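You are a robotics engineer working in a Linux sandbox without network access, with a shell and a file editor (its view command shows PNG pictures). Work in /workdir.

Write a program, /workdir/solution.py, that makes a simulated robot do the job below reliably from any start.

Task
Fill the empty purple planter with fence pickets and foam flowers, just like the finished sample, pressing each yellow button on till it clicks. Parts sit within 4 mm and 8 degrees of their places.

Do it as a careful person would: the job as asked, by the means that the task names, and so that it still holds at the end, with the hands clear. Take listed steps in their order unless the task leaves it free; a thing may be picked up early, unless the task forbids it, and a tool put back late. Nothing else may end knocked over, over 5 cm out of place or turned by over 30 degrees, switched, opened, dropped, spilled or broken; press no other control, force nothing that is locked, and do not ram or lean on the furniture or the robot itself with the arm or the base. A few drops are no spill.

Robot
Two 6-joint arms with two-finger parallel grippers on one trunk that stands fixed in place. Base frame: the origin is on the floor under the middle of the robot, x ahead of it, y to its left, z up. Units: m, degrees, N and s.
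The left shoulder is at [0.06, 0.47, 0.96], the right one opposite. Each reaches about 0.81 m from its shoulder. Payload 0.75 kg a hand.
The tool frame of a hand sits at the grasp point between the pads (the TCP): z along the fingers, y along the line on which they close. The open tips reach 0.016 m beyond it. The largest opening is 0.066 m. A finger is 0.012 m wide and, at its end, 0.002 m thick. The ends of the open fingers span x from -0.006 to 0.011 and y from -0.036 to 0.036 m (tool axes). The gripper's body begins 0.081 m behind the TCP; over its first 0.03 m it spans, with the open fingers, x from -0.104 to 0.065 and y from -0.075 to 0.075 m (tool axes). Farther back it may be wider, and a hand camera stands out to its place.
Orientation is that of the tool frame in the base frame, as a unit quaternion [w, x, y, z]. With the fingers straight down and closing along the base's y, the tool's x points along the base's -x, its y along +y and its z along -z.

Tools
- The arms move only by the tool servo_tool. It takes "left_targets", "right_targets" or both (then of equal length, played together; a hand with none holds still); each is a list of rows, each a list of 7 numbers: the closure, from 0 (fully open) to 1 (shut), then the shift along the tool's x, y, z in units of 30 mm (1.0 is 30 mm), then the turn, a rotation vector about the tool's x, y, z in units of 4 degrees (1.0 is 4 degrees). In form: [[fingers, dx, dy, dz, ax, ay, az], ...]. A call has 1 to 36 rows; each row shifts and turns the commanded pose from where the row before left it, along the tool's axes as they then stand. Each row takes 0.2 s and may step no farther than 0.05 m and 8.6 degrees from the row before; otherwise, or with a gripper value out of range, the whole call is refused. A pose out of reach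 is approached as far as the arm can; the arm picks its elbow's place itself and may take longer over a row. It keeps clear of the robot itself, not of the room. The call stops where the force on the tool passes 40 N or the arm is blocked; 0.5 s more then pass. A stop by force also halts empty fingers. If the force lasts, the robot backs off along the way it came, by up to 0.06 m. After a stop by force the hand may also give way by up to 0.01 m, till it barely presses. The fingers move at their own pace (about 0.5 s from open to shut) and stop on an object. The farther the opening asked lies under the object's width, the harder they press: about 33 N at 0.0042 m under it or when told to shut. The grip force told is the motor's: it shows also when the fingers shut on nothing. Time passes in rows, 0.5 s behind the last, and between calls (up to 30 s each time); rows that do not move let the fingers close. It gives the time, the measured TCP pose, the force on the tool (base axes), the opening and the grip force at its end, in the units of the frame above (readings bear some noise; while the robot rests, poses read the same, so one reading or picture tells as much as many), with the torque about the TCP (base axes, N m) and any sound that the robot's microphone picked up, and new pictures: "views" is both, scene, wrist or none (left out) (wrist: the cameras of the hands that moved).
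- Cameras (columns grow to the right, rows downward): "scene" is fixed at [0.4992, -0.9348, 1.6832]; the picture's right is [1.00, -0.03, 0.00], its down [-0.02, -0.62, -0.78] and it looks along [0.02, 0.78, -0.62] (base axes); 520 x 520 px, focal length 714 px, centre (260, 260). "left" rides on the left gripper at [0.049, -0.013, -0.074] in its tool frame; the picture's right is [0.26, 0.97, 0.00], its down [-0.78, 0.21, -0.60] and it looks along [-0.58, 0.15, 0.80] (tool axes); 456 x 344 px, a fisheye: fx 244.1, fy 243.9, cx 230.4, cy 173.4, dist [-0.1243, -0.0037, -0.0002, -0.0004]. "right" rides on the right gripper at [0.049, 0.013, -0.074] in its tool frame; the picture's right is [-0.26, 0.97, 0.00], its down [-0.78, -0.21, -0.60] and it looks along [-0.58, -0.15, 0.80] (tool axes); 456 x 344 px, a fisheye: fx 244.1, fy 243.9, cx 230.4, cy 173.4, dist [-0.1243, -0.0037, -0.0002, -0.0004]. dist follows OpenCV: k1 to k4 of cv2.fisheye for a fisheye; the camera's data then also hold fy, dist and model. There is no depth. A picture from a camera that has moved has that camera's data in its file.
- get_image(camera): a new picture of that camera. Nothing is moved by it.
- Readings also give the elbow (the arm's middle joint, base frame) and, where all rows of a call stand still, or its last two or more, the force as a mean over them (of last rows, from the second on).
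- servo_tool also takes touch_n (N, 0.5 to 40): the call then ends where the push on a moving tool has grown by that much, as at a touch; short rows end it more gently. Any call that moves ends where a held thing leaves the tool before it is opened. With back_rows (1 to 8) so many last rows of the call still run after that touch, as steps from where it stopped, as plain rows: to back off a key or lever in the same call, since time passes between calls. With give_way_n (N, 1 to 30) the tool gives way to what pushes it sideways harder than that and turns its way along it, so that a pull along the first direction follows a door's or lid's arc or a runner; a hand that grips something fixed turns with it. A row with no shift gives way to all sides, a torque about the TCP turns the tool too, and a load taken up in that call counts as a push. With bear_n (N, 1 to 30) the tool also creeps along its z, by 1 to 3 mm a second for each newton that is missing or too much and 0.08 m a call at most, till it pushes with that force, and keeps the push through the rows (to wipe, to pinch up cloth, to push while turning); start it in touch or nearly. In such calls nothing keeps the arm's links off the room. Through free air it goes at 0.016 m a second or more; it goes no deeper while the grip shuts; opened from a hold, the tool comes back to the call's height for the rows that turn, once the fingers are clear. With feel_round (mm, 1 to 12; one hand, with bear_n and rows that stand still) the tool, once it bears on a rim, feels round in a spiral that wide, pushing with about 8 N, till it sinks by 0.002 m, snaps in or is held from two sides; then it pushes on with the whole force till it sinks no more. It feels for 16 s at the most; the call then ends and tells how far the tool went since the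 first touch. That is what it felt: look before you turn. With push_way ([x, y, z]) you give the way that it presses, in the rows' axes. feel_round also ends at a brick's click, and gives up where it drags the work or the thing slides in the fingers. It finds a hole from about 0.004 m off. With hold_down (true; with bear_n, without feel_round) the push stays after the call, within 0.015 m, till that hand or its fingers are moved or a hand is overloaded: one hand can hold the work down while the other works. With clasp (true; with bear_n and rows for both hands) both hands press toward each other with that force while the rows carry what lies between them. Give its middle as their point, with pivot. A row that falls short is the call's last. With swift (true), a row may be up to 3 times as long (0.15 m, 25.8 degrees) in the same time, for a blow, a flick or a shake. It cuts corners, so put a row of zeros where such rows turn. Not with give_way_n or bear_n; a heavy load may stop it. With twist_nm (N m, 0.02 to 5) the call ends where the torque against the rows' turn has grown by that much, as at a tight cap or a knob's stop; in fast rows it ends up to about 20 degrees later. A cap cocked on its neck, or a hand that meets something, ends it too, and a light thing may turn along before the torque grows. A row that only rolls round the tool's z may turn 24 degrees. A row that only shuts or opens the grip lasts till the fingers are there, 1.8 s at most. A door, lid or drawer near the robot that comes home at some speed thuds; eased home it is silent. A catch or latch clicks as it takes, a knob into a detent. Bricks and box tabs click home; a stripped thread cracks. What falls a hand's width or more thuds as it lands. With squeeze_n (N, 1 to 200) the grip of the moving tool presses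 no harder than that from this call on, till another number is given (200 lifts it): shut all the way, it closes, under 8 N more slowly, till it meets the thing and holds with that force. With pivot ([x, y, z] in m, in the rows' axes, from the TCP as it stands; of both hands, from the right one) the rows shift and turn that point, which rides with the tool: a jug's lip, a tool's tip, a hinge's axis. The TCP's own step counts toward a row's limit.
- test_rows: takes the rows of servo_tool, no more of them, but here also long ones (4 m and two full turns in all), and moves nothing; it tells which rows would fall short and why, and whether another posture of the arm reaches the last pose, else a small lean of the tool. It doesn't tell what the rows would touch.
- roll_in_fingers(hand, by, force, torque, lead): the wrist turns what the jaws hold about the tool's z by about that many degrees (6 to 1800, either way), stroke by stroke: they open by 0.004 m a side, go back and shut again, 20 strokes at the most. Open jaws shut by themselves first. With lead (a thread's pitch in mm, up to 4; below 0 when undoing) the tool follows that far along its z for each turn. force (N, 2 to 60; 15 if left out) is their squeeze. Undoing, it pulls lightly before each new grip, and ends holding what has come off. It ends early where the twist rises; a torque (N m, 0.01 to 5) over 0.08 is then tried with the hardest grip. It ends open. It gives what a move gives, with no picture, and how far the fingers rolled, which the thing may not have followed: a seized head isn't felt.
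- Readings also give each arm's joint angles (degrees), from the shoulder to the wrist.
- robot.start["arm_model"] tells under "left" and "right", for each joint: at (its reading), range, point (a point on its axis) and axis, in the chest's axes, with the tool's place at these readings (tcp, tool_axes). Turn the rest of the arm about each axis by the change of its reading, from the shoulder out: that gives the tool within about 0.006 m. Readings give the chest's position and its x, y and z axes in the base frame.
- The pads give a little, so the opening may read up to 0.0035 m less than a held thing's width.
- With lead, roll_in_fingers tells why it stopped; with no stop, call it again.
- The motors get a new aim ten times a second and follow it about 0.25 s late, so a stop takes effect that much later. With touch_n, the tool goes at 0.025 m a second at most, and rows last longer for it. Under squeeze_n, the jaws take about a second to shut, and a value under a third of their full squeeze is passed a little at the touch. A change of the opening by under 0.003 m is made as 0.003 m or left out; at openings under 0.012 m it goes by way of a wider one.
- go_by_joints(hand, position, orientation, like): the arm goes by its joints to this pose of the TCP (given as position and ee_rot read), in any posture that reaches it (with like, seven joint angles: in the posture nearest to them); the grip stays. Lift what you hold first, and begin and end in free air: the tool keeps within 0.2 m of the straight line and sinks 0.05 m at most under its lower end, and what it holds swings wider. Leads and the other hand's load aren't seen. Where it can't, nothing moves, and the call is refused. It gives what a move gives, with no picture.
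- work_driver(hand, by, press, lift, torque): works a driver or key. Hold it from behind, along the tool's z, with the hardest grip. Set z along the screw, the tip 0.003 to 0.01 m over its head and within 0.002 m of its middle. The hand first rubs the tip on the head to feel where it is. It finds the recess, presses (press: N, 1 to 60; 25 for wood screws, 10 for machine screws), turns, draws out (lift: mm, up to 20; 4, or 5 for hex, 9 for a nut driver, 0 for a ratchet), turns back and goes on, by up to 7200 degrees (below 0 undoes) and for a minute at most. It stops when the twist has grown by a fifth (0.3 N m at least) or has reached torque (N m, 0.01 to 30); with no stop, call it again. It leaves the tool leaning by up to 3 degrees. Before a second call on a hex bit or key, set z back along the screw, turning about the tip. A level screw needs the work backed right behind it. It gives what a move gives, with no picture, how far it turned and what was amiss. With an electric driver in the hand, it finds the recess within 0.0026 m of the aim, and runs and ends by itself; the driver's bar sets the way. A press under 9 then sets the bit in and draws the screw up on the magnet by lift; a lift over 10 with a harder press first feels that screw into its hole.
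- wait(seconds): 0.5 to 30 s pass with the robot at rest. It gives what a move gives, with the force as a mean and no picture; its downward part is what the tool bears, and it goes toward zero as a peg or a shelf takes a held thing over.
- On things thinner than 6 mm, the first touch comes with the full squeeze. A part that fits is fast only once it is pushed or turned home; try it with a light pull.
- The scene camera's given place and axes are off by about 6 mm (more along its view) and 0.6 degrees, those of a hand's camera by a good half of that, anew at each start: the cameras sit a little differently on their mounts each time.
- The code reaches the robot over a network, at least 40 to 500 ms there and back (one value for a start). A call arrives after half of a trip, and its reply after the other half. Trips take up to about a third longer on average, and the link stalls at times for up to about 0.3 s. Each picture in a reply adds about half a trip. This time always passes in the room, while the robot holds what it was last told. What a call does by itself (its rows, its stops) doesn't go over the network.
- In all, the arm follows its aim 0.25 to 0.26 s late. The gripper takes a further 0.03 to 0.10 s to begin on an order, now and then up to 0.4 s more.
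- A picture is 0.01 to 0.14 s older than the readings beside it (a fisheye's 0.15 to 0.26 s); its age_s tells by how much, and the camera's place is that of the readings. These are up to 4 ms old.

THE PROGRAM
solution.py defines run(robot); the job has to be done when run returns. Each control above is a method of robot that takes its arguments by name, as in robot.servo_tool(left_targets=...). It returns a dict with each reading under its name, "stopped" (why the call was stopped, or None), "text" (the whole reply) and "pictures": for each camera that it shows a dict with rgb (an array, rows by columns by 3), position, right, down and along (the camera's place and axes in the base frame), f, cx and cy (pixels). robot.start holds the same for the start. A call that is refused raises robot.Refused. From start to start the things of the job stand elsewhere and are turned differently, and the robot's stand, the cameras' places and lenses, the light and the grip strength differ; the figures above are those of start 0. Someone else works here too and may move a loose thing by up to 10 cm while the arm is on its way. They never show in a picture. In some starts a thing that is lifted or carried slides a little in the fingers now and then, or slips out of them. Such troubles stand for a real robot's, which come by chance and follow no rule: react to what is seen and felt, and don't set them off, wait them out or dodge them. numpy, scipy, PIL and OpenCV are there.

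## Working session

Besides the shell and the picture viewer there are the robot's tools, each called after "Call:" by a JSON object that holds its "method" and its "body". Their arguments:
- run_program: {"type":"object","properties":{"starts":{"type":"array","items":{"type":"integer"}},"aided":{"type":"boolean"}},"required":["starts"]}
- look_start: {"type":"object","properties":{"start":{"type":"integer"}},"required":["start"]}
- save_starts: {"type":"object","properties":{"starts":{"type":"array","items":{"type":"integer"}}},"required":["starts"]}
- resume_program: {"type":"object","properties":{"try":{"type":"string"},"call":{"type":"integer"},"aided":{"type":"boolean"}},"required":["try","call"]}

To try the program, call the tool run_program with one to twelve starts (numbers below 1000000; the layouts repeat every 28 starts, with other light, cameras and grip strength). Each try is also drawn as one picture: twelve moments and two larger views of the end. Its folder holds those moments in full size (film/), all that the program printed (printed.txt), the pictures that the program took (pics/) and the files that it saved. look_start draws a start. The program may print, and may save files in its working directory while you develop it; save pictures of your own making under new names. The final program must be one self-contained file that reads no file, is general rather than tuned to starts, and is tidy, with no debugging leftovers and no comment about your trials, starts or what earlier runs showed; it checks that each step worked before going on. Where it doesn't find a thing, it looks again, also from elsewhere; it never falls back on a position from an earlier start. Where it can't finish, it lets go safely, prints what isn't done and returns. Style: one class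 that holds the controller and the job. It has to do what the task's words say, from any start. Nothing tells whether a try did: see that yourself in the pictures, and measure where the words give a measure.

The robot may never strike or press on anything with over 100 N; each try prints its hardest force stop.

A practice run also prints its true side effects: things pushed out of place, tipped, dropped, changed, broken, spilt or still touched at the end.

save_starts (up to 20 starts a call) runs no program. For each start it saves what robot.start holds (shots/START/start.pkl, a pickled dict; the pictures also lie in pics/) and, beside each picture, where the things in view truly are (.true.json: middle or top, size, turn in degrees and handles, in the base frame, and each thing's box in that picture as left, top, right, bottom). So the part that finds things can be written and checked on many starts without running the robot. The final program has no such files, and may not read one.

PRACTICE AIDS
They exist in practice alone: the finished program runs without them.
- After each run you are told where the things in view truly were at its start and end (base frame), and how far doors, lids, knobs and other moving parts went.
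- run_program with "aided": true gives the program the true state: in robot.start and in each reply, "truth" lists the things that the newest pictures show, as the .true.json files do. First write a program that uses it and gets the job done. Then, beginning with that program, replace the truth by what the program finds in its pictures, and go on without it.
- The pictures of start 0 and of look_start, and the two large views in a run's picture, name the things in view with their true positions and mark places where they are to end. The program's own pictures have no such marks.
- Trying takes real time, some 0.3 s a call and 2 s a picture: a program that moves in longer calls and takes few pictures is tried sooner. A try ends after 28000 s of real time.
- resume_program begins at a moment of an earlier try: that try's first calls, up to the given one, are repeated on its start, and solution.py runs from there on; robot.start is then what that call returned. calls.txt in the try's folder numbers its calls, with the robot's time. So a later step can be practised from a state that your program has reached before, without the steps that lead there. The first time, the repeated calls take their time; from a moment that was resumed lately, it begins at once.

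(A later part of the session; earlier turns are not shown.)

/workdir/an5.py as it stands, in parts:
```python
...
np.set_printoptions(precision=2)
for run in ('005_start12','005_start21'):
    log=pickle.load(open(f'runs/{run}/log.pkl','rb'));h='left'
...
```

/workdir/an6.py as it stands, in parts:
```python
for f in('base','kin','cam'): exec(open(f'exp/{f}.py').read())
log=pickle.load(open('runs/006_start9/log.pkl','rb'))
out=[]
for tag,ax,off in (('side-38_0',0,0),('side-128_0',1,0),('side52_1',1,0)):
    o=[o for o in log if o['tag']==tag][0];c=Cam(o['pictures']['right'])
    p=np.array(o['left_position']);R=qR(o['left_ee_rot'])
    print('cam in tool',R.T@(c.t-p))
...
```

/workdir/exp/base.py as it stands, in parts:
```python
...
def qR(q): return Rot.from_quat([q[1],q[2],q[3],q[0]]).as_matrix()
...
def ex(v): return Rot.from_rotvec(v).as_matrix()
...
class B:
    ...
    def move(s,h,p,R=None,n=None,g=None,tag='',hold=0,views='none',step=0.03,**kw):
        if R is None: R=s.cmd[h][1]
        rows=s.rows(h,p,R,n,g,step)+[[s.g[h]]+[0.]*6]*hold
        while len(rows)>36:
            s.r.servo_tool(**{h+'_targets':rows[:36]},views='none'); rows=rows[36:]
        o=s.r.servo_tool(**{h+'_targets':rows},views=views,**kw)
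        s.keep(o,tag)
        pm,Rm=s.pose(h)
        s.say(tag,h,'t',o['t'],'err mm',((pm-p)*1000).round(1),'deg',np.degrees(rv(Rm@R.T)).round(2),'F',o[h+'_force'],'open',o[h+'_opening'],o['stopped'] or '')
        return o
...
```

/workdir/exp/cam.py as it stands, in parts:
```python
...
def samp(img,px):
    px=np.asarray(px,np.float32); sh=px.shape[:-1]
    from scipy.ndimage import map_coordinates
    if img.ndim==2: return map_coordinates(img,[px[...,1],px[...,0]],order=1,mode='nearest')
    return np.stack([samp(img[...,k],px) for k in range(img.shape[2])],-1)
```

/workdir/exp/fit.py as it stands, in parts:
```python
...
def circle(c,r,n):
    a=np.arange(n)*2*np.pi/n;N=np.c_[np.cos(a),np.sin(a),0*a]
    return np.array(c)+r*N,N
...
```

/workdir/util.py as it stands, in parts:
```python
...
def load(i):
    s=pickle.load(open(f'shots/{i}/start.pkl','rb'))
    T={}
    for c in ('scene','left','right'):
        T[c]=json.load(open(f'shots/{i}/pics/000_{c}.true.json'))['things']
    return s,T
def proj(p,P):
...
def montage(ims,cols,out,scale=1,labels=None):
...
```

View /workdir/v/a.png

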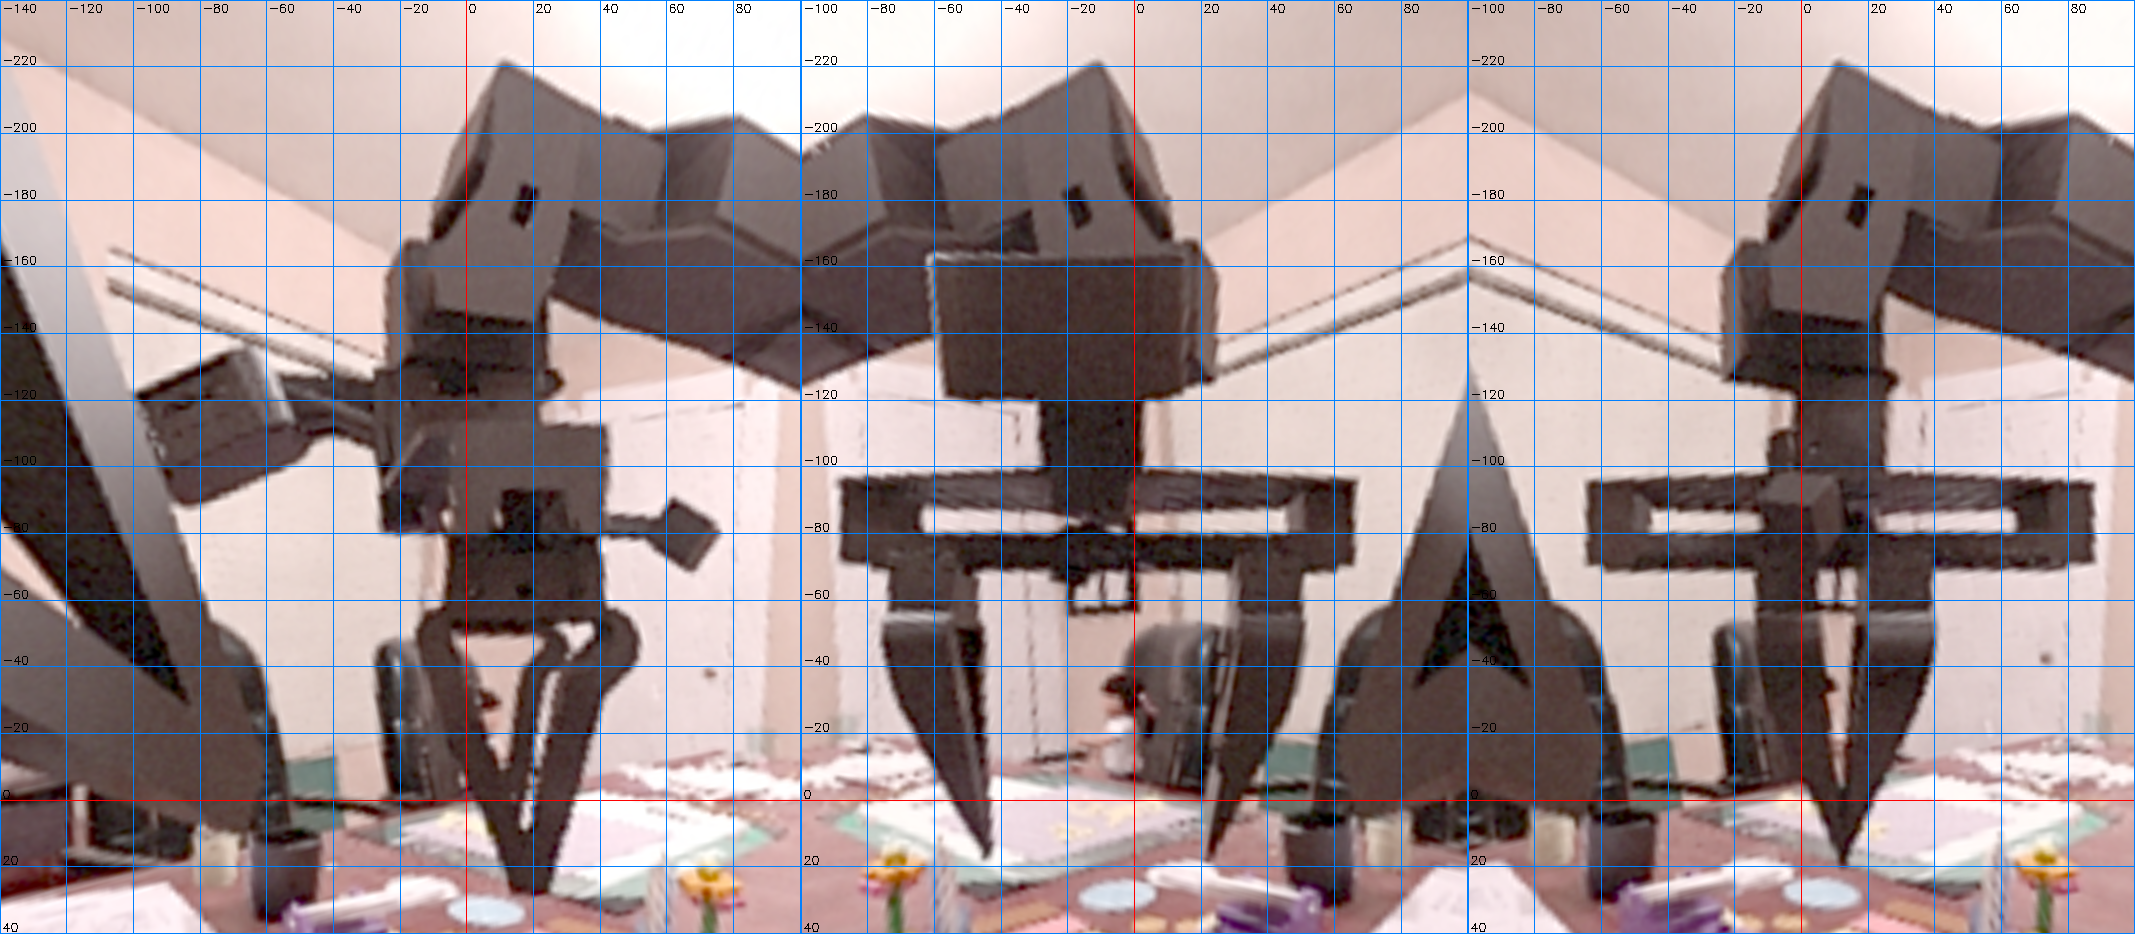

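```bash
cd /workdir
cat > an7.py <<'EOF'
for f in('base','kin','cam'): exec(open(f'exp/{f}.py').read())
from scipy.optimize import least_squares
from scipy.ndimage import gaussian_filter1d
import util
np.set_printoptions(precision=2)
items=[]
def add(o,h,key):
    c=Cam(o['pictures'][h]);p=np.array(o[h+'_position']);R=qR(o[h+'_ee_rot'])
    c.R=R.T@c.R;c.t=R.T@(c.t-p);items.append(dict(c=c,h=h,w=o[h+'_opening'],key=key))
for i in range(28):
    s,_=util.load(i)
    for h in('left','right'): add(s,h,(i,h))
for o in pickle.load(open('runs/006_start9/log.pkl','rb')):
    if o['tag'] in('g0.2','g0.4','g0.6','g0.8'): add(o,'left',(9,'left'))
for r,i in(('005_start12',12),('005_start21',21)):
    for o in pickle.load(open(f'runs/{r}/log.pkl','rb'))[3:7]: add(o,'left',(i,'left'))
for h in('left','right'):
    L=[d for d in items[:56] if d['h']==h];print(h,np.mean([d['c'].t for d in L],0)*1e3,np.std([d['c'].t for d in L],0)*1e3,np.std([d['c'].f for d in L],0),np.std([d['c'].c for d in L],0))
print([d['w'] for d in items[54:61]])
keys=sorted({d['key'] for d in items});
# model: near tip corner, far tip corner, far inner point, near outer point  (y from the inner face, outward)
M=np.array([[7,1.,16],[-2,0,16],[-17,3,-30],[15,12,-8]])*1e-3
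def segs(M,w,side):
    P=M*[1,side,1]+[0,side*w/2,0];return [(P[0],P[1],4),(P[1],P[2],12),(P[3],P[0],10)]
def setm(d,m):
    c=d['c'];d.setdefault('R0',c.R.copy());d.setdefault('t0',c.t.copy());c.R=ex(m[3:])@d['R0'];c.t=d['t0']+m[:3]
def pts(d,M):
    P=[];T=[];I=[];O=[]
    for side in(-1,1):
        mid=(M*[1,side,1]+[0,side*d['w']/2,0]).mean(0)
        for k,(a,b,n) in enumerate(segs(M,d['w'],side)):
            for f in np.linspace(.2 if k==0 else .1,.8 if k==0 else .9,n): P.append(a+f*(b-a));T.append(b-a);I.append((side,k,f));O.append(mid)
    return np.array(P),np.array(T),I,np.array(O)
def geo(d,M):
    c=d['c'];P,T,I,O=pts(d,M);u=c.proj(P);t=c.proj(P+T*1e-3)-u;t/=np.linalg.norm(t,axis=1)[:,None]
    n=np.c_[t[:,1],-t[:,0]];n*=np.sign(np.sum(n*(u-c.proj(O)),1))[:,None];return u,t,n
mount={k:np.zeros(6) for k in keys}
for d in items: d['g']=np.log(cv2.GaussianBlur(d['c'].rgb.astype(np.float32).max(2),(0,0),.7)+15)
for d in items[:56]:
    setm(d,np.zeros(6));best=(-9e9,)
    P,T,I,O=pts(d,M);u,t,n=geo(d,M);c=d['c']
    G=np.stack(np.meshgrid(*[np.arange(-8,8.1,1)*1e-3]*3),-1).reshape(-1,3)
    U=c.proj((P[None]-G[:,None]).reshape(-1,3)).reshape(len(G),-1,2)
    sc=np.clip(samp(d['g'],U+2*n)-samp(d['g'],U-2*n),-.3,.5).mean(1)-np.sum((G/.004)**2,1)*.003
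    mount[d['key']][:3]=G[np.argmax(sc)]
for it,reach in enumerate((5,3,2,2)):
    for d in items:
        setm(d,mount[d['key']]);u,t,n=geo(d,M);s=np.arange(-reach-2,reach+2.01,.5)
        pr=samp(d['c'].rgb.astype(np.float32).max(2),u[:,None,None]+s[None,:,None,None]*n[:,None,None]+np.array([-1,0,1.])[None,None,:,None]*t[:,None,None]).mean(2)
        g=gaussian_filter1d(pr,1.5,axis=1,order=1);k=np.argmax(g[:,4:-4],1)+4;i=np.arange(len(k));a,b,c=g[i,k-1],g[i,k],g[i,k+1]
        d['e']=u+n*(s[k]+.5*np.clip(.5*(a-c)/np.minimum(a-2*b+c,-1e-9),-1,1))[:,None];d['ok']=(b>2.5)&(b>=a)&(b>=c);d['n']=n
    def res1(d,M,m):
        setm(d,m);u,t,n=geo(d,M);return np.sum((d['e']-u)*n,1)*d['ok']
    for rep in range(4):
        nx=12+6*len(keys);H=np.zeros((nx,nx));gv=np.zeros(nx);rs=[]
        for d in items:
            m=mount[d['key']];r=res1(d,M,m);J=np.zeros((len(r),18))
            for a in range(18):
                dx=np.zeros(18);dx[a]=1e-6;J[:,a]=(res1(d,M+dx[:12].reshape(4,3),m+dx[12:])-r)/1e-6
            W=1/(1+(r/(.3*reach))**2)**2/.4**2;ix=np.r_[:12,12+6*keys.index(d['key'])+np.arange(6)]
            H[np.ix_(ix,ix)]+=J.T@(J*W[:,None]);gv[ix]-=J.T@(W*r);rs.append(r[d['ok']])
        pw=np.tile([1/.003**2]*3+[1/.005**2]*3,len(keys));H[12:,12:]+=np.diag(pw);gv[12:]-=pw*np.concatenate([mount[k] for k in keys])
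        H[:12,:12]+=np.eye(12)/.003**2;H[8,8]+=1e12;H[11,11]+=1e12
        x=np.linalg.solve(H,gv);M=M+x[:12].reshape(4,3)
        for i,k in enumerate(keys): mount[k]=mount[k]+x[12+6*i:18+6*i]
    print(M.ravel()*1e3,'mad',np.median(abs(np.concatenate(rs))),len(np.concatenate(rs))/len(items))
A=np.array([mount[k] for k in keys]);print(A[:,:3].mean(0)*1e3,A[:,:3].std(0)*1e3,abs(A[:,:3]).max(0)*1e3,np.degrees(A[:,3:].std(0)))
print(mount[(12,'left')][:3]*1e3,mount[(21,'left')][:3]*1e3)
ims=[]
for d in items[0:8]+items[56:60]:
    setm(d,mount[d['key']]);u,t,n=geo(d,M);im=cv2.resize((255*(d['c'].rgb[...,::-1]/255.)**.6).astype(np.uint8),None,fx=2,fy=2)
    for p in u*2+.5: cv2.circle(im,(int(round(p[0])),int(round(p[1]))),1,(0,255,0),-1)
    ims.append(im[150:480,180:760])
util.montage(ims,3,'v/a.png')
EOF
python3 an7.py
```

```text
left [ 48.53 -12.93 -73.67] [0.4  0.49 0.2 ] [0. 0.] [0. 0.]
right [ 48.56  12.85 -74.86] [0.75 0.66 0.49] [0. 0.] [0. 0.]
[0.066, 0.066, 0.053, 0.04, 0.026, 0.013, 0.0461]
[  8.88   0.57  17.26  -0.93   0.05  15.97 -17.3    4.53 -30.    13.78  12.14  -8.  ] mad 0.1410006213328321 50.279411764705884
[  8.88   0.59  17.23  -1.     0.11  16.13 -17.21   4.49 -30.    13.89  11.74  -8.  ] mad 0.1278867731752555 50.23529411764706
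[  8.81   0.64  17.38  -1.08   0.16  16.29 -17.21   4.48 -30.    13.89  11.73  -8.  ] mad 0.12481738920406153 50.26470588235294
[  8.79   0.66  17.43  -1.09   0.17  16.32 -17.23   4.49 -30.    13.89  11.72  -8.  ] mad 0.12415724819042145 50.19117647058823
[ 0.    0.58 -0.  ] [3.36 2.35 3.52] [8.38 6.62 8.67] [0.16 0.12 0.21]
[-3.66 -3.54 -0.87] [-4.7   3.11  1.06]
```

View /workdir/v/a.png

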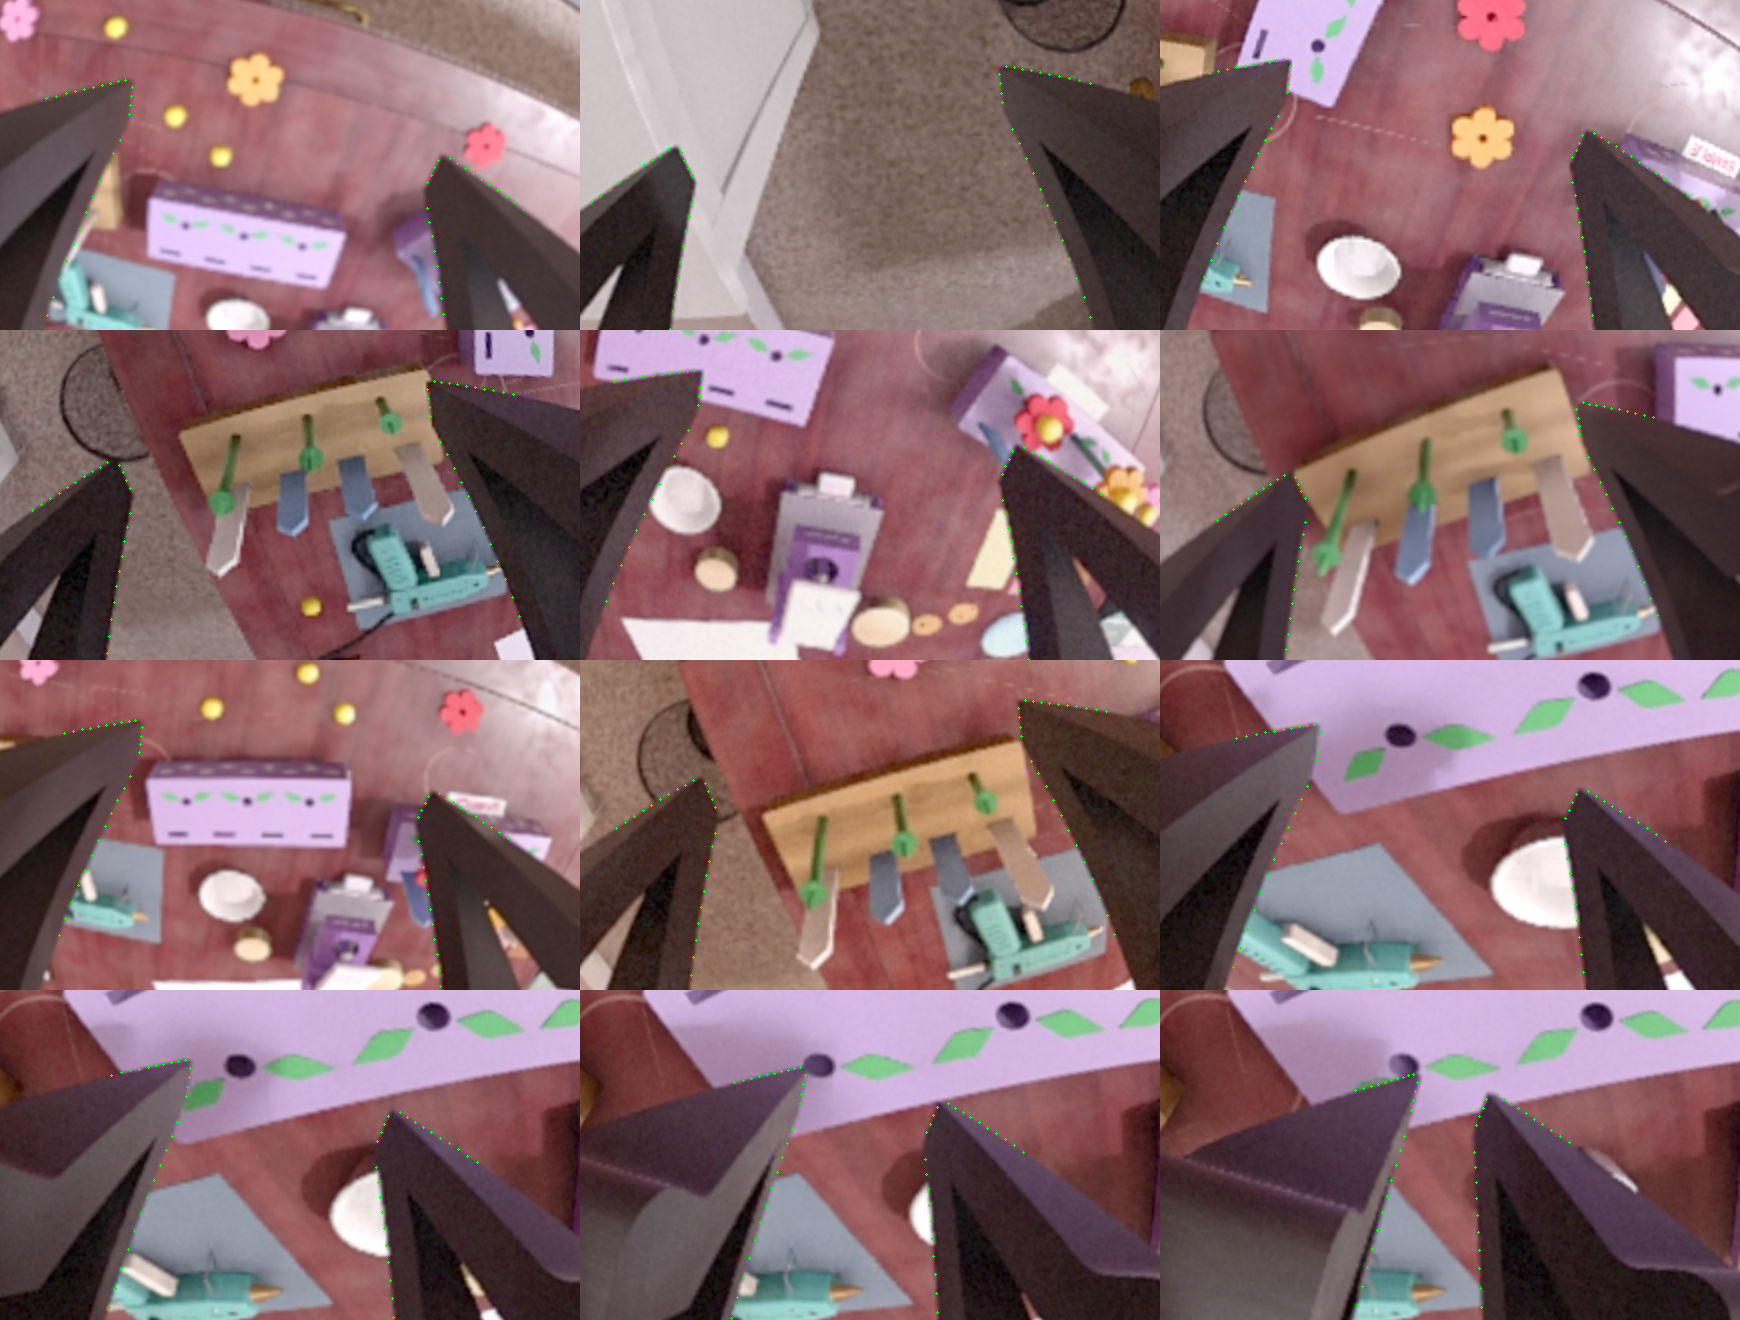

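```bash
cd /workdir; ls; ls runs; cat exp/base.py exp/kin.py
```

```text
an1.py
an2.py
an3.py
an4.py
an5.py
an6.py
an7.py
exp
pics
runs
shots
solution.py
start0
util.py
v
003_start17
004_start12
005_start12
005_start21
006_start9
import numpy as np, cv2, pickle, time, os
from scipy.spatial.transform import Rotation as Rot
np.set_printoptions(precision=4,suppress=True,linewidth=200)
def qR(q): return Rot.from_quat([q[1],q[2],q[3],q[0]]).as_matrix()
def rv(R): return Rot.from_matrix(R).as_rotvec()
def ex(v): return Rot.from_rotvec(v).as_matrix()
DOWN=np.diag([-1.,1,-1])
def orient(yaw,tilt=0):
    # yaw: heading (deg) of the tool's -x; tilt: lean of z toward that heading
    return ex([0,0,np.radians(yaw)])@ex([0,-np.radians(tilt),0])@DOWN
class B:
    def __init__(s,robot):
        s.r=robot; s.last=robot.start; s.log=[]
        s.cmd={h:[np.array(s.last[h+'_position']),qR(s.last[h+'_ee_rot'])] for h in('left','right')}
        s.g={h:0. for h in s.cmd}
        s.truth={}
        s.keep(robot.start,'start')
    def keep(s,o,tag):
        s.last=o
        d=dict(o); d['tag']=tag; d['cmd']={h:[c[0].copy(),c[1].copy()] for h,c in s.cmd.items()}
        s.log.append(d); return o
    def pose(s,h): return np.array(s.last[h+'_position']),qR(s.last[h+'_ee_rot'])
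    def rows(s,h,p,R,n=None,g=None,step=0.03,ang=7):
        p0,R0=s.cmd[h]; p=np.array(p,float)
        w=rv(R0.T@R)
        if n is None: n=int(max(1,np.ceil(np.linalg.norm(p-p0)/step),np.ceil(np.degrees(np.linalg.norm(w))/ang)))
        if g is not None: s.g[h]=g
        out=[];Rk=R0
        for k in range(n):
            out.append([s.g[h],*(Rk.T@(p-p0)/n/0.03),*(np.degrees(w)/n/4)])
            Rk=Rk@ex(w/n)
        s.cmd[h]=[p,R]
        return [[float(x) for x in r] for r in out]
    def move(s,h,p,R=None,n=None,g=None,tag='',hold=0,views='none',step=0.03,**kw):
        if R is None: R=s.cmd[h][1]
        rows=s.rows(h,p,R,n,g,step)+[[s.g[h]]+[0.]*6]*hold
        while len(rows)>36:
            s.r.servo_tool(**{h+'_targets':rows[:36]},views='none'); rows=rows[36:]
        o=s.r.servo_tool(**{h+'_targets':rows},views=views,**kw)
        s.keep(o,tag)
        pm,Rm=s.pose(h)
        s.say(tag,h,'t',o['t'],'err mm',((pm-p)*1000).round(1),'deg',np.degrees(rv(Rm@R.T)).round(2),'F',o[h+'_force'],'open',o[h+'_opening'],o['stopped'] or '')
        return o
    def pic(s,c,tag=''):
        o=s.r.get_image(camera=c)
        d=dict(s.last); d.update(o); s.keep(d,tag); return o
    def say(s,*a): print(*a,file=open("dbg.txt","a"))
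    def save(s):
        pickle.dump(s.log,open('log.pkl','wb'))
L1=np.hypot(0.3,0.06); A1=np.arctan2(0.06,0.3); L2=0.3; L3=0.1997
SH={'left':np.array([0.06,0.47,0.96]),'right':np.array([0.06,-0.47,0.96])}
def Rz(a): c,s=np.cos(a),np.sin(a); return np.array([[c,-s,0],[s,c,0],[0,0,1.]])
def Ry(a): c,s=np.cos(a),np.sin(a); return np.array([[c,0,s],[0,1.,0],[-s,0,c]])
def fk(h,q):
    R1=Rz(q[0]); e=SH[h]+R1@Ry(q[1]+A1)@[0,0,L1]; Rf=R1@Ry(q[1]+q[2]); w=e+Rf@[0,0,L2]
    R=Rf@Rz(q[3])@Ry(q[4])@Rz(q[5]); return w+R[:,2]*L3,R
def ik(h,p,R,flip=False):
    w=p-R[:,2]*L3-SH[h]; q0=np.arctan2(w[1],w[0]); r=np.hypot(w[0],w[1]); d=np.hypot(r,w[2])
    c=np.clip((d*d-L1*L1-L2*L2)/(2*L1*L2),-1,1); b=np.arccos(c)
    a=np.arctan2(r,w[2])-np.arctan2(L2*np.sin(b),L1+L2*c)
    q1=a-A1;q2=b+A1
    M=(Rz(q0)@Ry(q1+q2)).T@R
    s=-1 if flip else 1
    return np.array([q0,q1,q2,np.arctan2(s*M[1,2],s*M[0,2]),s*np.arccos(np.clip(M[2,2],-1,1)),np.arctan2(s*M[2,1],-s*M[2,0])])
def readq(o,h):
    q=np.radians(np.delete(o[h+'_joint angles'],2))
    return q*([-1,1,1,-1,1,-1] if h=='left' else 1)
def jac(h,q):
    p,R=fk(h,q);J=np.zeros((6,6))
    for j in range(6):
        d=q.copy();d[j]+=1e-6;pp,RR=fk(h,d);J[:3,j]=(pp-p)/1e-6;J[3:,j]=rv(RR@R.T)/1e-6
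    return J
def getq(o,h):
    qr=readq(o,h);p=np.array(o[h+'_position']);R=qR(o[h+'_ee_rot'])
    pp,RR=fk(h,qr);J=jac(h,qr)
    A=np.vstack([J[:3]/1e-4,J[3:]/1e-3,np.eye(6)/5e-4]);b=np.r_[(p-pp)/1e-4,rv(R@RR.T)/1e-3,np.zeros(6)]
    return qr+np.linalg.lstsq(A,b,rcond=None)[0]
```

```bash
cd /workdir; cat exp/cam.py exp/fit.py util.py; cat an7.py
```

```text
class Cam:
    def __init__(s,p):
        s.rgb=p['rgb']; s.f=np.array([p['f'],p.get('fy',p['f'])]); s.c=np.array([p['cx'],p['cy']])
        s.k=np.array(p['dist']) if p.get('model')=='fisheye' else None
        U,_,V=np.linalg.svd(np.array([p['right'],p['down'],p['along']],float).T)
        s.R=U@V; s.t=np.array(p['position'],float)
    def pix(s,Q):
        Q=np.atleast_2d(Q)
        if s.k is None: return s.c+s.f*Q[:,:2]/Q[:,2:]
        r=np.hypot(Q[:,0],Q[:,1]); a=np.arctan2(r,Q[:,2]); b=a*a
        d=a*(1+b*(s.k[0]+b*(s.k[1]+b*(s.k[2]+b*s.k[3]))))
        return s.c+s.f*Q[:,:2]*(d/np.maximum(r,1e-12))[:,None]
    def proj(s,P): return s.pix((np.atleast_2d(P)-s.t)@s.R)
    def rays(s,px):
        u=(np.atleast_2d(px)-s.c)/s.f
        if s.k is None: d=np.c_[u,np.ones(len(u))]; d/=np.linalg.norm(d,axis=1)[:,None]
        else:
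            r=np.linalg.norm(u,axis=1); A=np.linspace(0,1.55,600); b=A*A
            a=np.interp(r,A*(1+b*(s.k[0]+b*(s.k[1]+b*(s.k[2]+b*s.k[3])))),A)
            d=np.c_[u*(np.sin(a)/np.maximum(r,1e-12))[:,None],np.cos(a)]
        return d@s.R.T
    def plane(s,px,z):
        d=s.rays(px); return s.t+d*((z-s.t[2])/d[:,2])[:,None]
def samp(img,px):
    px=np.asarray(px,np.float32); sh=px.shape[:-1]
    from scipy.ndimage import map_coordinates
    if img.ndim==2: return map_coordinates(img,[px[...,1],px[...,0]],order=1,mode='nearest')
    return np.stack([samp(img[...,k],px) for k in range(img.shape[2])],-1)
from scipy.ndimage import gaussian_filter1d
def outline(poly,step,z=0.):
    """samples (points, outward normals) along a counter-clockwise polygon"""
    poly=np.array(poly,float);P=[];N=[]
    for a,b in zip(poly,np.roll(poly,-1,0)):
        L=np.linalg.norm(b-a);n=max(1,int(round(L/step)));d=(b-a)/L
        for f in (np.arange(n)+.5)/n: P.append([*(a+f*(b-a)),z]);N.append([d[1],-d[0],0])
    return np.array(P),np.array(N)
def circle(c,r,n):
    a=np.arange(n)*2*np.pi/n;N=np.c_[np.cos(a),np.sin(a),0*a]
    return np.array(c)+r*N,N
def rect(cx,cy,w,h): return [(cx-w/2,cy-h/2),(cx+w/2,cy-h/2),(cx+w/2,cy+h/2),(cx-w/2,cy+h/2)]
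LEAF=np.array([(6.5,-13.6),(14.3,-21.3),(25.0,-20.8),(16.8,-12.7)])*1e-3
def planter_model():
    P=[];N=[];K=[];G=[]
    def add(pn,k): P.append(pn[0]);N.append(pn[1]);K.extend([k]*len(pn[0]));G.extend([len(P)]*len(pn[0]))
    for x in(-.055,0,.055):
        add(circle([x,-.012,0],.0046,12),0)
        add(outline(LEAF+[x,0],.0025),1); add(outline((LEAF*[-1,1])[::-1]+[x,0],.0025),1)
    for x in(-.0675,-.0225,.0225,.0675): add(outline(rect(x,.024,.0212,.0052),.003),2)
    p,n=outline(rect(0,0,.18,.07),.004);ok=(abs(p[:,0])<.086)|(abs(p[:,1])<.031)
    add((p[ok],-n[ok]),3)
    return np.vstack(P),np.vstack(N),np.array(K),np.array(G)
def find_edges(cam,img,P,N,reach):
    """rising edge of img along N; returns pixel, unit normal, offset, strength"""
    u=cam.proj(P);T=np.cross([0,0,1.],N) if True else None
    t=cam.proj(P+T*1e-4)-u;t/=np.linalg.norm(t,axis=1)[:,None]
    n=np.c_[t[:,1],-t[:,0]];n*=np.sign(np.sum(n*(cam.proj(P+N*1e-4)-u),1))[:,None]
    s=np.arange(-reach-2,reach+2.01,.5)
    px=u[:,None,None]+s[None,:,None,None]*n[:,None,None]+np.array([-1,0,1.])[None,None,:,None]*t[:,None,None]
    pr=samp(img,px).mean(2)
    g=gaussian_filter1d(pr,1.5,axis=1,order=1,mode='nearest')
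    k=np.argmax(g[:,4:-4]*np.exp(-.5*(s[4:-4]/(reach*1.5))**2),1)+4;i=np.arange(len(k))
    a,b,c=g[i,k-1],g[i,k],g[i,k+1]
    d=s[k]+.5*np.clip(.5*(a-c)/np.minimum(a-2*b+c,-1e-9),-1,1)
    ok=(b>=a)&(b>=c)&(u[:,0]>3)&(u[:,1]>3)&(u[:,0]<img.shape[1]-4)&(u[:,1]<img.shape[0]-4)
    e=u+d[:,None]*n
    return e,n,b*ok
def fit_planter(cam,Ro,to,reaches=(6,4,2.5,2),model=None):
    P,N,K,G=model or planter_model();P=P@Ro.T+to;N=N@Ro.T
    im=cam.rgb.astype(np.float32)
    for reach in reaches:
        e,n,w=find_edges(cam,im[...,2],P,N,reach)
        lo=samp(im,e-2*n);hi=samp(im,e+2*n)
        ok=(w>4)&(hi[:,2]>hi[:,1]*1.1)&(hi[:,2]>70)&(hi[:,2]>.9*hi[:,0])
        ok&=np.where(K==1,lo[:,1]>lo[:,0]*1.1,True)
        for it in range(6):
            Q=(P-cam.t)@cam.R;u=cam.pix(Q);r=np.sum((e-u)*n,1)
            J=np.zeros((len(P),6));c=P.mean(0)
            for a in range(3):
                d=np.zeros(3);d[a]=1e-5
                J[:,a]=np.sum((cam.proj(P-np.cross(d,P-cam.t))-u)*n,1)/1e-5
                J[:,3+a]=np.sum((cam.proj(P-d)-u)*n,1)/1e-5
            sc=max(.6,reach/2.5*.7**it);W=ok*np.clip(1-(r/(2.5*sc))**2,0,1)**2
            H=J.T@(J*W[:,None])
            x=np.linalg.solve(H+np.diag([100.]*3+[1e4]*3),J.T@(W*r))
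            cam.R=ex(x[:3])@cam.R;cam.t=cam.t+x[3:]
    return r,W,np.linalg.inv(H+1e-9*np.eye(6))*(np.sum(W*r*r)/max(W.sum(),1))
def coarse_planter(cam,Ro,to):
    """turn the camera so that the model leaves land on green blobs"""
    im=cam.rgb.astype(np.float32)
    lav=((im[...,2]>im[...,1]*1.15)&(im[...,2]>100)&(im[...,2]>im[...,0])).astype(np.float32)
    grn=((im[...,1]>im[...,0]*1.25)&(im[...,1]>im[...,2]*1.2)&(im[...,1]>70)).astype(np.float32)
    grn=cv2.GaussianBlur(grn,(0,0),2);lav=cv2.GaussianBlur(lav,(0,0),2)
    Lc=np.array([[x+s*.0157,-.017,0] for x in(-.055,0,.055) for s in(-1,1)])@Ro.T+to
    Bg=np.array([[x,y,0] for x in np.linspace(-.083,.083,9) for y in(-.029,0,.012)])@Ro.T+to
    best=(-1,)
    R0=cam.R.copy()
    for c in np.radians(np.arange(-6,6.1,2)):
      for a in np.radians(np.arange(-8,8.1,.7)):
        for b in np.radians(np.arange(-8,8.1,.7)):
            cam.R=R0@ex([a,b,c]);u=np.round(cam.proj(np.vstack([Lc,Bg]))).astype(int)
            x=np.clip(u[:,0],0,455);y=np.clip(u[:,1],0,343)
            s=grn[y[:6],x[:6]].sum()+lav[y[6:],x[6:]].sum()*.15
            if s>best[0]:best=(s,cam.R)
    cam.R=best[1];return best[0]
import pickle,json,numpy as np,cv2
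def load(i):
    s=pickle.load(open(f'shots/{i}/start.pkl','rb'))
    T={}
    for c in ('scene','left','right'):
        T[c]=json.load(open(f'shots/{i}/pics/000_{c}.true.json'))['things']
    return s,T
def proj(p,P):
    P=np.atleast_2d(P)-np.array(p['position'])
    x=P@np.array(p['right']);y=P@np.array(p['down']);z=P@np.array(p['along'])
    if p.get('model')=='fisheye':
        r=np.hypot(x,y);th=np.arctan2(r,z);k=p['dist']
        td=th*(1+k[0]*th**2+k[1]*th**4+k[2]*th**6+k[3]*th**8)
        s=td/np.maximum(r,1e-9)
        return np.stack([p['cx']+p['f']*x*s,p['cy']+p['fy']*y*s],1)
    return np.stack([p['cx']+p['f']*x/z,p['cy']+p['f']*y/z],1)
def montage(ims,cols,out,scale=1,labels=None):
    ims=[cv2.resize(np.ascontiguousarray(i),None,fx=scale,fy=scale,interpolation=cv2.INTER_CUBIC) if scale!=1 else np.ascontiguousarray(i).copy() for i in ims]
    H=max(i.shape[0] for i in ims);W=max(i.shape[1] for i in ims)
    ims=[cv2.copyMakeBorder(i,0,H-i.shape[0],0,W-i.shape[1],cv2.BORDER_CONSTANT) for i in ims]
    if labels:
        for i,l in zip(ims,labels): cv2.putText(i,str(l),(3,14),0,0.5,(0,255,255),1)
    while len(ims)%cols: ims.append(ims[0]*0)
    cv2.imwrite(out,np.vstack([np.hstack(ims[i:i+cols]) for i in range(0,len(ims),cols)]))
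for f in('base','kin','cam'): exec(open(f'exp/{f}.py').read())
from scipy.optimize import least_squares
from scipy.ndimage import gaussian_filter1d
import util
np.set_printoptions(precision=2)
items=[]
def add(o,h,key):
    c=Cam(o['pictures'][h]);p=np.array(o[h+'_position']);R=qR(o[h+'_ee_rot'])
    c.R=R.T@c.R;c.t=R.T@(c.t-p);items.append(dict(c=c,h=h,w=o[h+'_opening'],key=key))
for i in range(28):
    s,_=util.load(i)
    for h in('left','right'): add(s,h,(i,h))
for o in pickle.load(open('runs/006_start9/log.pkl','rb')):
    if o['tag'] in('g0.2','g0.4','g0.6','g0.8'): add(o,'left',(9,'left'))
for r,i in(('005_start12',12),('005_start21',21)):
    for o in pickle.load(open(f'runs/{r}/log.pkl','rb'))[3:7]: add(o,'left',(i,'left'))
for h in('left','right'):
    L=[d for d in items[:56] if d['h']==h];print(h,np.mean([d['c'].t for d in L],0)*1e3,np.std([d['c'].t for d in L],0)*1e3,np.std([d['c'].f for d in L],0),np.std([d['c'].c for d in L],0))
print([d['w'] for d in items[54:61]])
keys=sorted({d['key'] for d in items});
# model: near tip corner, far tip corner, far inner point, near outer point  (y from the inner face, outward)
M=np.array([[7,1.,16],[-2,0,16],[-17,3,-30],[15,12,-8]])*1e-3
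def segs(M,w,side):
    P=M*[1,side,1]+[0,side*w/2,0];return [(P[0],P[1],4),(P[1],P[2],12),(P[3],P[0],10)]
def setm(d,m):
    c=d['c'];d.setdefault('R0',c.R.copy());d.setdefault('t0',c.t.copy());c.R=ex(m[3:])@d['R0'];c.t=d['t0']+m[:3]
def pts(d,M):
    P=[];T=[];I=[];O=[]
    for side in(-1,1):
        mid=(M*[1,side,1]+[0,side*d['w']/2,0]).mean(0)
        for k,(a,b,n) in enumerate(segs(M,d['w'],side)):
            for f in np.linspace(.2 if k==0 else .1,.8 if k==0 else .9,n): P.append(a+f*(b-a));T.append(b-a);I.append((side,k,f));O.append(mid)
    return np.array(P),np.array(T),I,np.array(O)
def geo(d,M):
    c=d['c'];P,T,I,O=pts(d,M);u=c.proj(P);t=c.proj(P+T*1e-3)-u;t/=np.linalg.norm(t,axis=1)[:,None]
    n=np.c_[t[:,1],-t[:,0]];n*=np.sign(np.sum(n*(u-c.proj(O)),1))[:,None];return u,t,n
mount={k:np.zeros(6) for k in keys}
for d in items: d['g']=np.log(cv2.GaussianBlur(d['c'].rgb.astype(np.float32).max(2),(0,0),.7)+15)
for d in items[:56]:
    setm(d,np.zeros(6));best=(-9e9,)
    P,T,I,O=pts(d,M);u,t,n=geo(d,M);c=d['c']
    G=np.stack(np.meshgrid(*[np.arange(-8,8.1,1)*1e-3]*3),-1).reshape(-1,3)
    U=c.proj((P[None]-G[:,None]).reshape(-1,3)).reshape(len(G),-1,2)
    sc=np.clip(samp(d['g'],U+2*n)-samp(d['g'],U-2*n),-.3,.5).mean(1)-np.sum((G/.004)**2,1)*.003
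    mount[d['key']][:3]=G[np.argmax(sc)]
for it,reach in enumerate((5,3,2,2)):
    for d in items:
        setm(d,mount[d['key']]);u,t,n=geo(d,M);s=np.arange(-reach-2,reach+2.01,.5)
        pr=samp(d['c'].rgb.astype(np.float32).max(2),u[:,None,None]+s[None,:,None,None]*n[:,None,None]+np.array([-1,0,1.])[None,None,:,None]*t[:,None,None]).mean(2)
        g=gaussian_filter1d(pr,1.5,axis=1,order=1);k=np.argmax(g[:,4:-4],1)+4;i=np.arange(len(k));a,b,c=g[i,k-1],g[i,k],g[i,k+1]
        d['e']=u+n*(s[k]+.5*np.clip(.5*(a-c)/np.minimum(a-2*b+c,-1e-9),-1,1))[:,None];d['ok']=(b>2.5)&(b>=a)&(b>=c);d['n']=n
    def res1(d,M,m):
        setm(d,m);u,t,n=geo(d,M);return np.sum((d['e']-u)*n,1)*d['ok']
    for rep in range(4):
        nx=12+6*len(keys);H=np.zeros((nx,nx));gv=np.zeros(nx);rs=[]
        for d in items:
            m=mount[d['key']];r=res1(d,M,m);J=np.zeros((len(r),18))
            for a in range(18):
                dx=np.zeros(18);dx[a]=1e-6;J[:,a]=(res1(d,M+dx[:12].reshape(4,3),m+dx[12:])-r)/1e-6
            W=1/(1+(r/(.3*reach))**2)**2/.4**2;ix=np.r_[:12,12+6*keys.index(d['key'])+np.arange(6)]
            H[np.ix_(ix,ix)]+=J.T@(J*W[:,None]);gv[ix]-=J.T@(W*r);rs.append(r[d['ok']])
        pw=np.tile([1/.003**2]*3+[1/.005**2]*3,len(keys));H[12:,12:]+=np.diag(pw);gv[12:]-=pw*np.concatenate([mount[k] for k in keys])
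        H[:12,:12]+=np.eye(12)/.003**2;H[8,8]+=1e12;H[11,11]+=1e12
        x=np.linalg.solve(H,gv);M=M+x[:12].reshape(4,3)
        for i,k in enumerate(keys): mount[k]=mount[k]+x[12+6*i:18+6*i]
    print(M.ravel()*1e3,'mad',np.median(abs(np.concatenate(rs))),len(np.concatenate(rs))/len(items))
A=np.array([mount[k] for k in keys]);print(A[:,:3].mean(0)*1e3,A[:,:3].std(0)*1e3,abs(A[:,:3]).max(0)*1e3,np.degrees(A[:,3:].std(0)))
print(mount[(12,'left')][:3]*1e3,mount[(21,'left')][:3]*1e3)
ims=[]
for d in items[0:8]+items[56:60]:
    setm(d,mount[d['key']]);u,t,n=geo(d,M);im=cv2.resize((255*(d['c'].rgb[...,::-1]/255.)**.6).astype(np.uint8),None,fx=2,fy=2)
    for p in u*2+.5: cv2.circle(im,(int(round(p[0])),int(round(p[1]))),1,(0,255,0),-1)
    ims.append(im[150:480,180:760])
util.montage(ims,3,'v/a.png')
```

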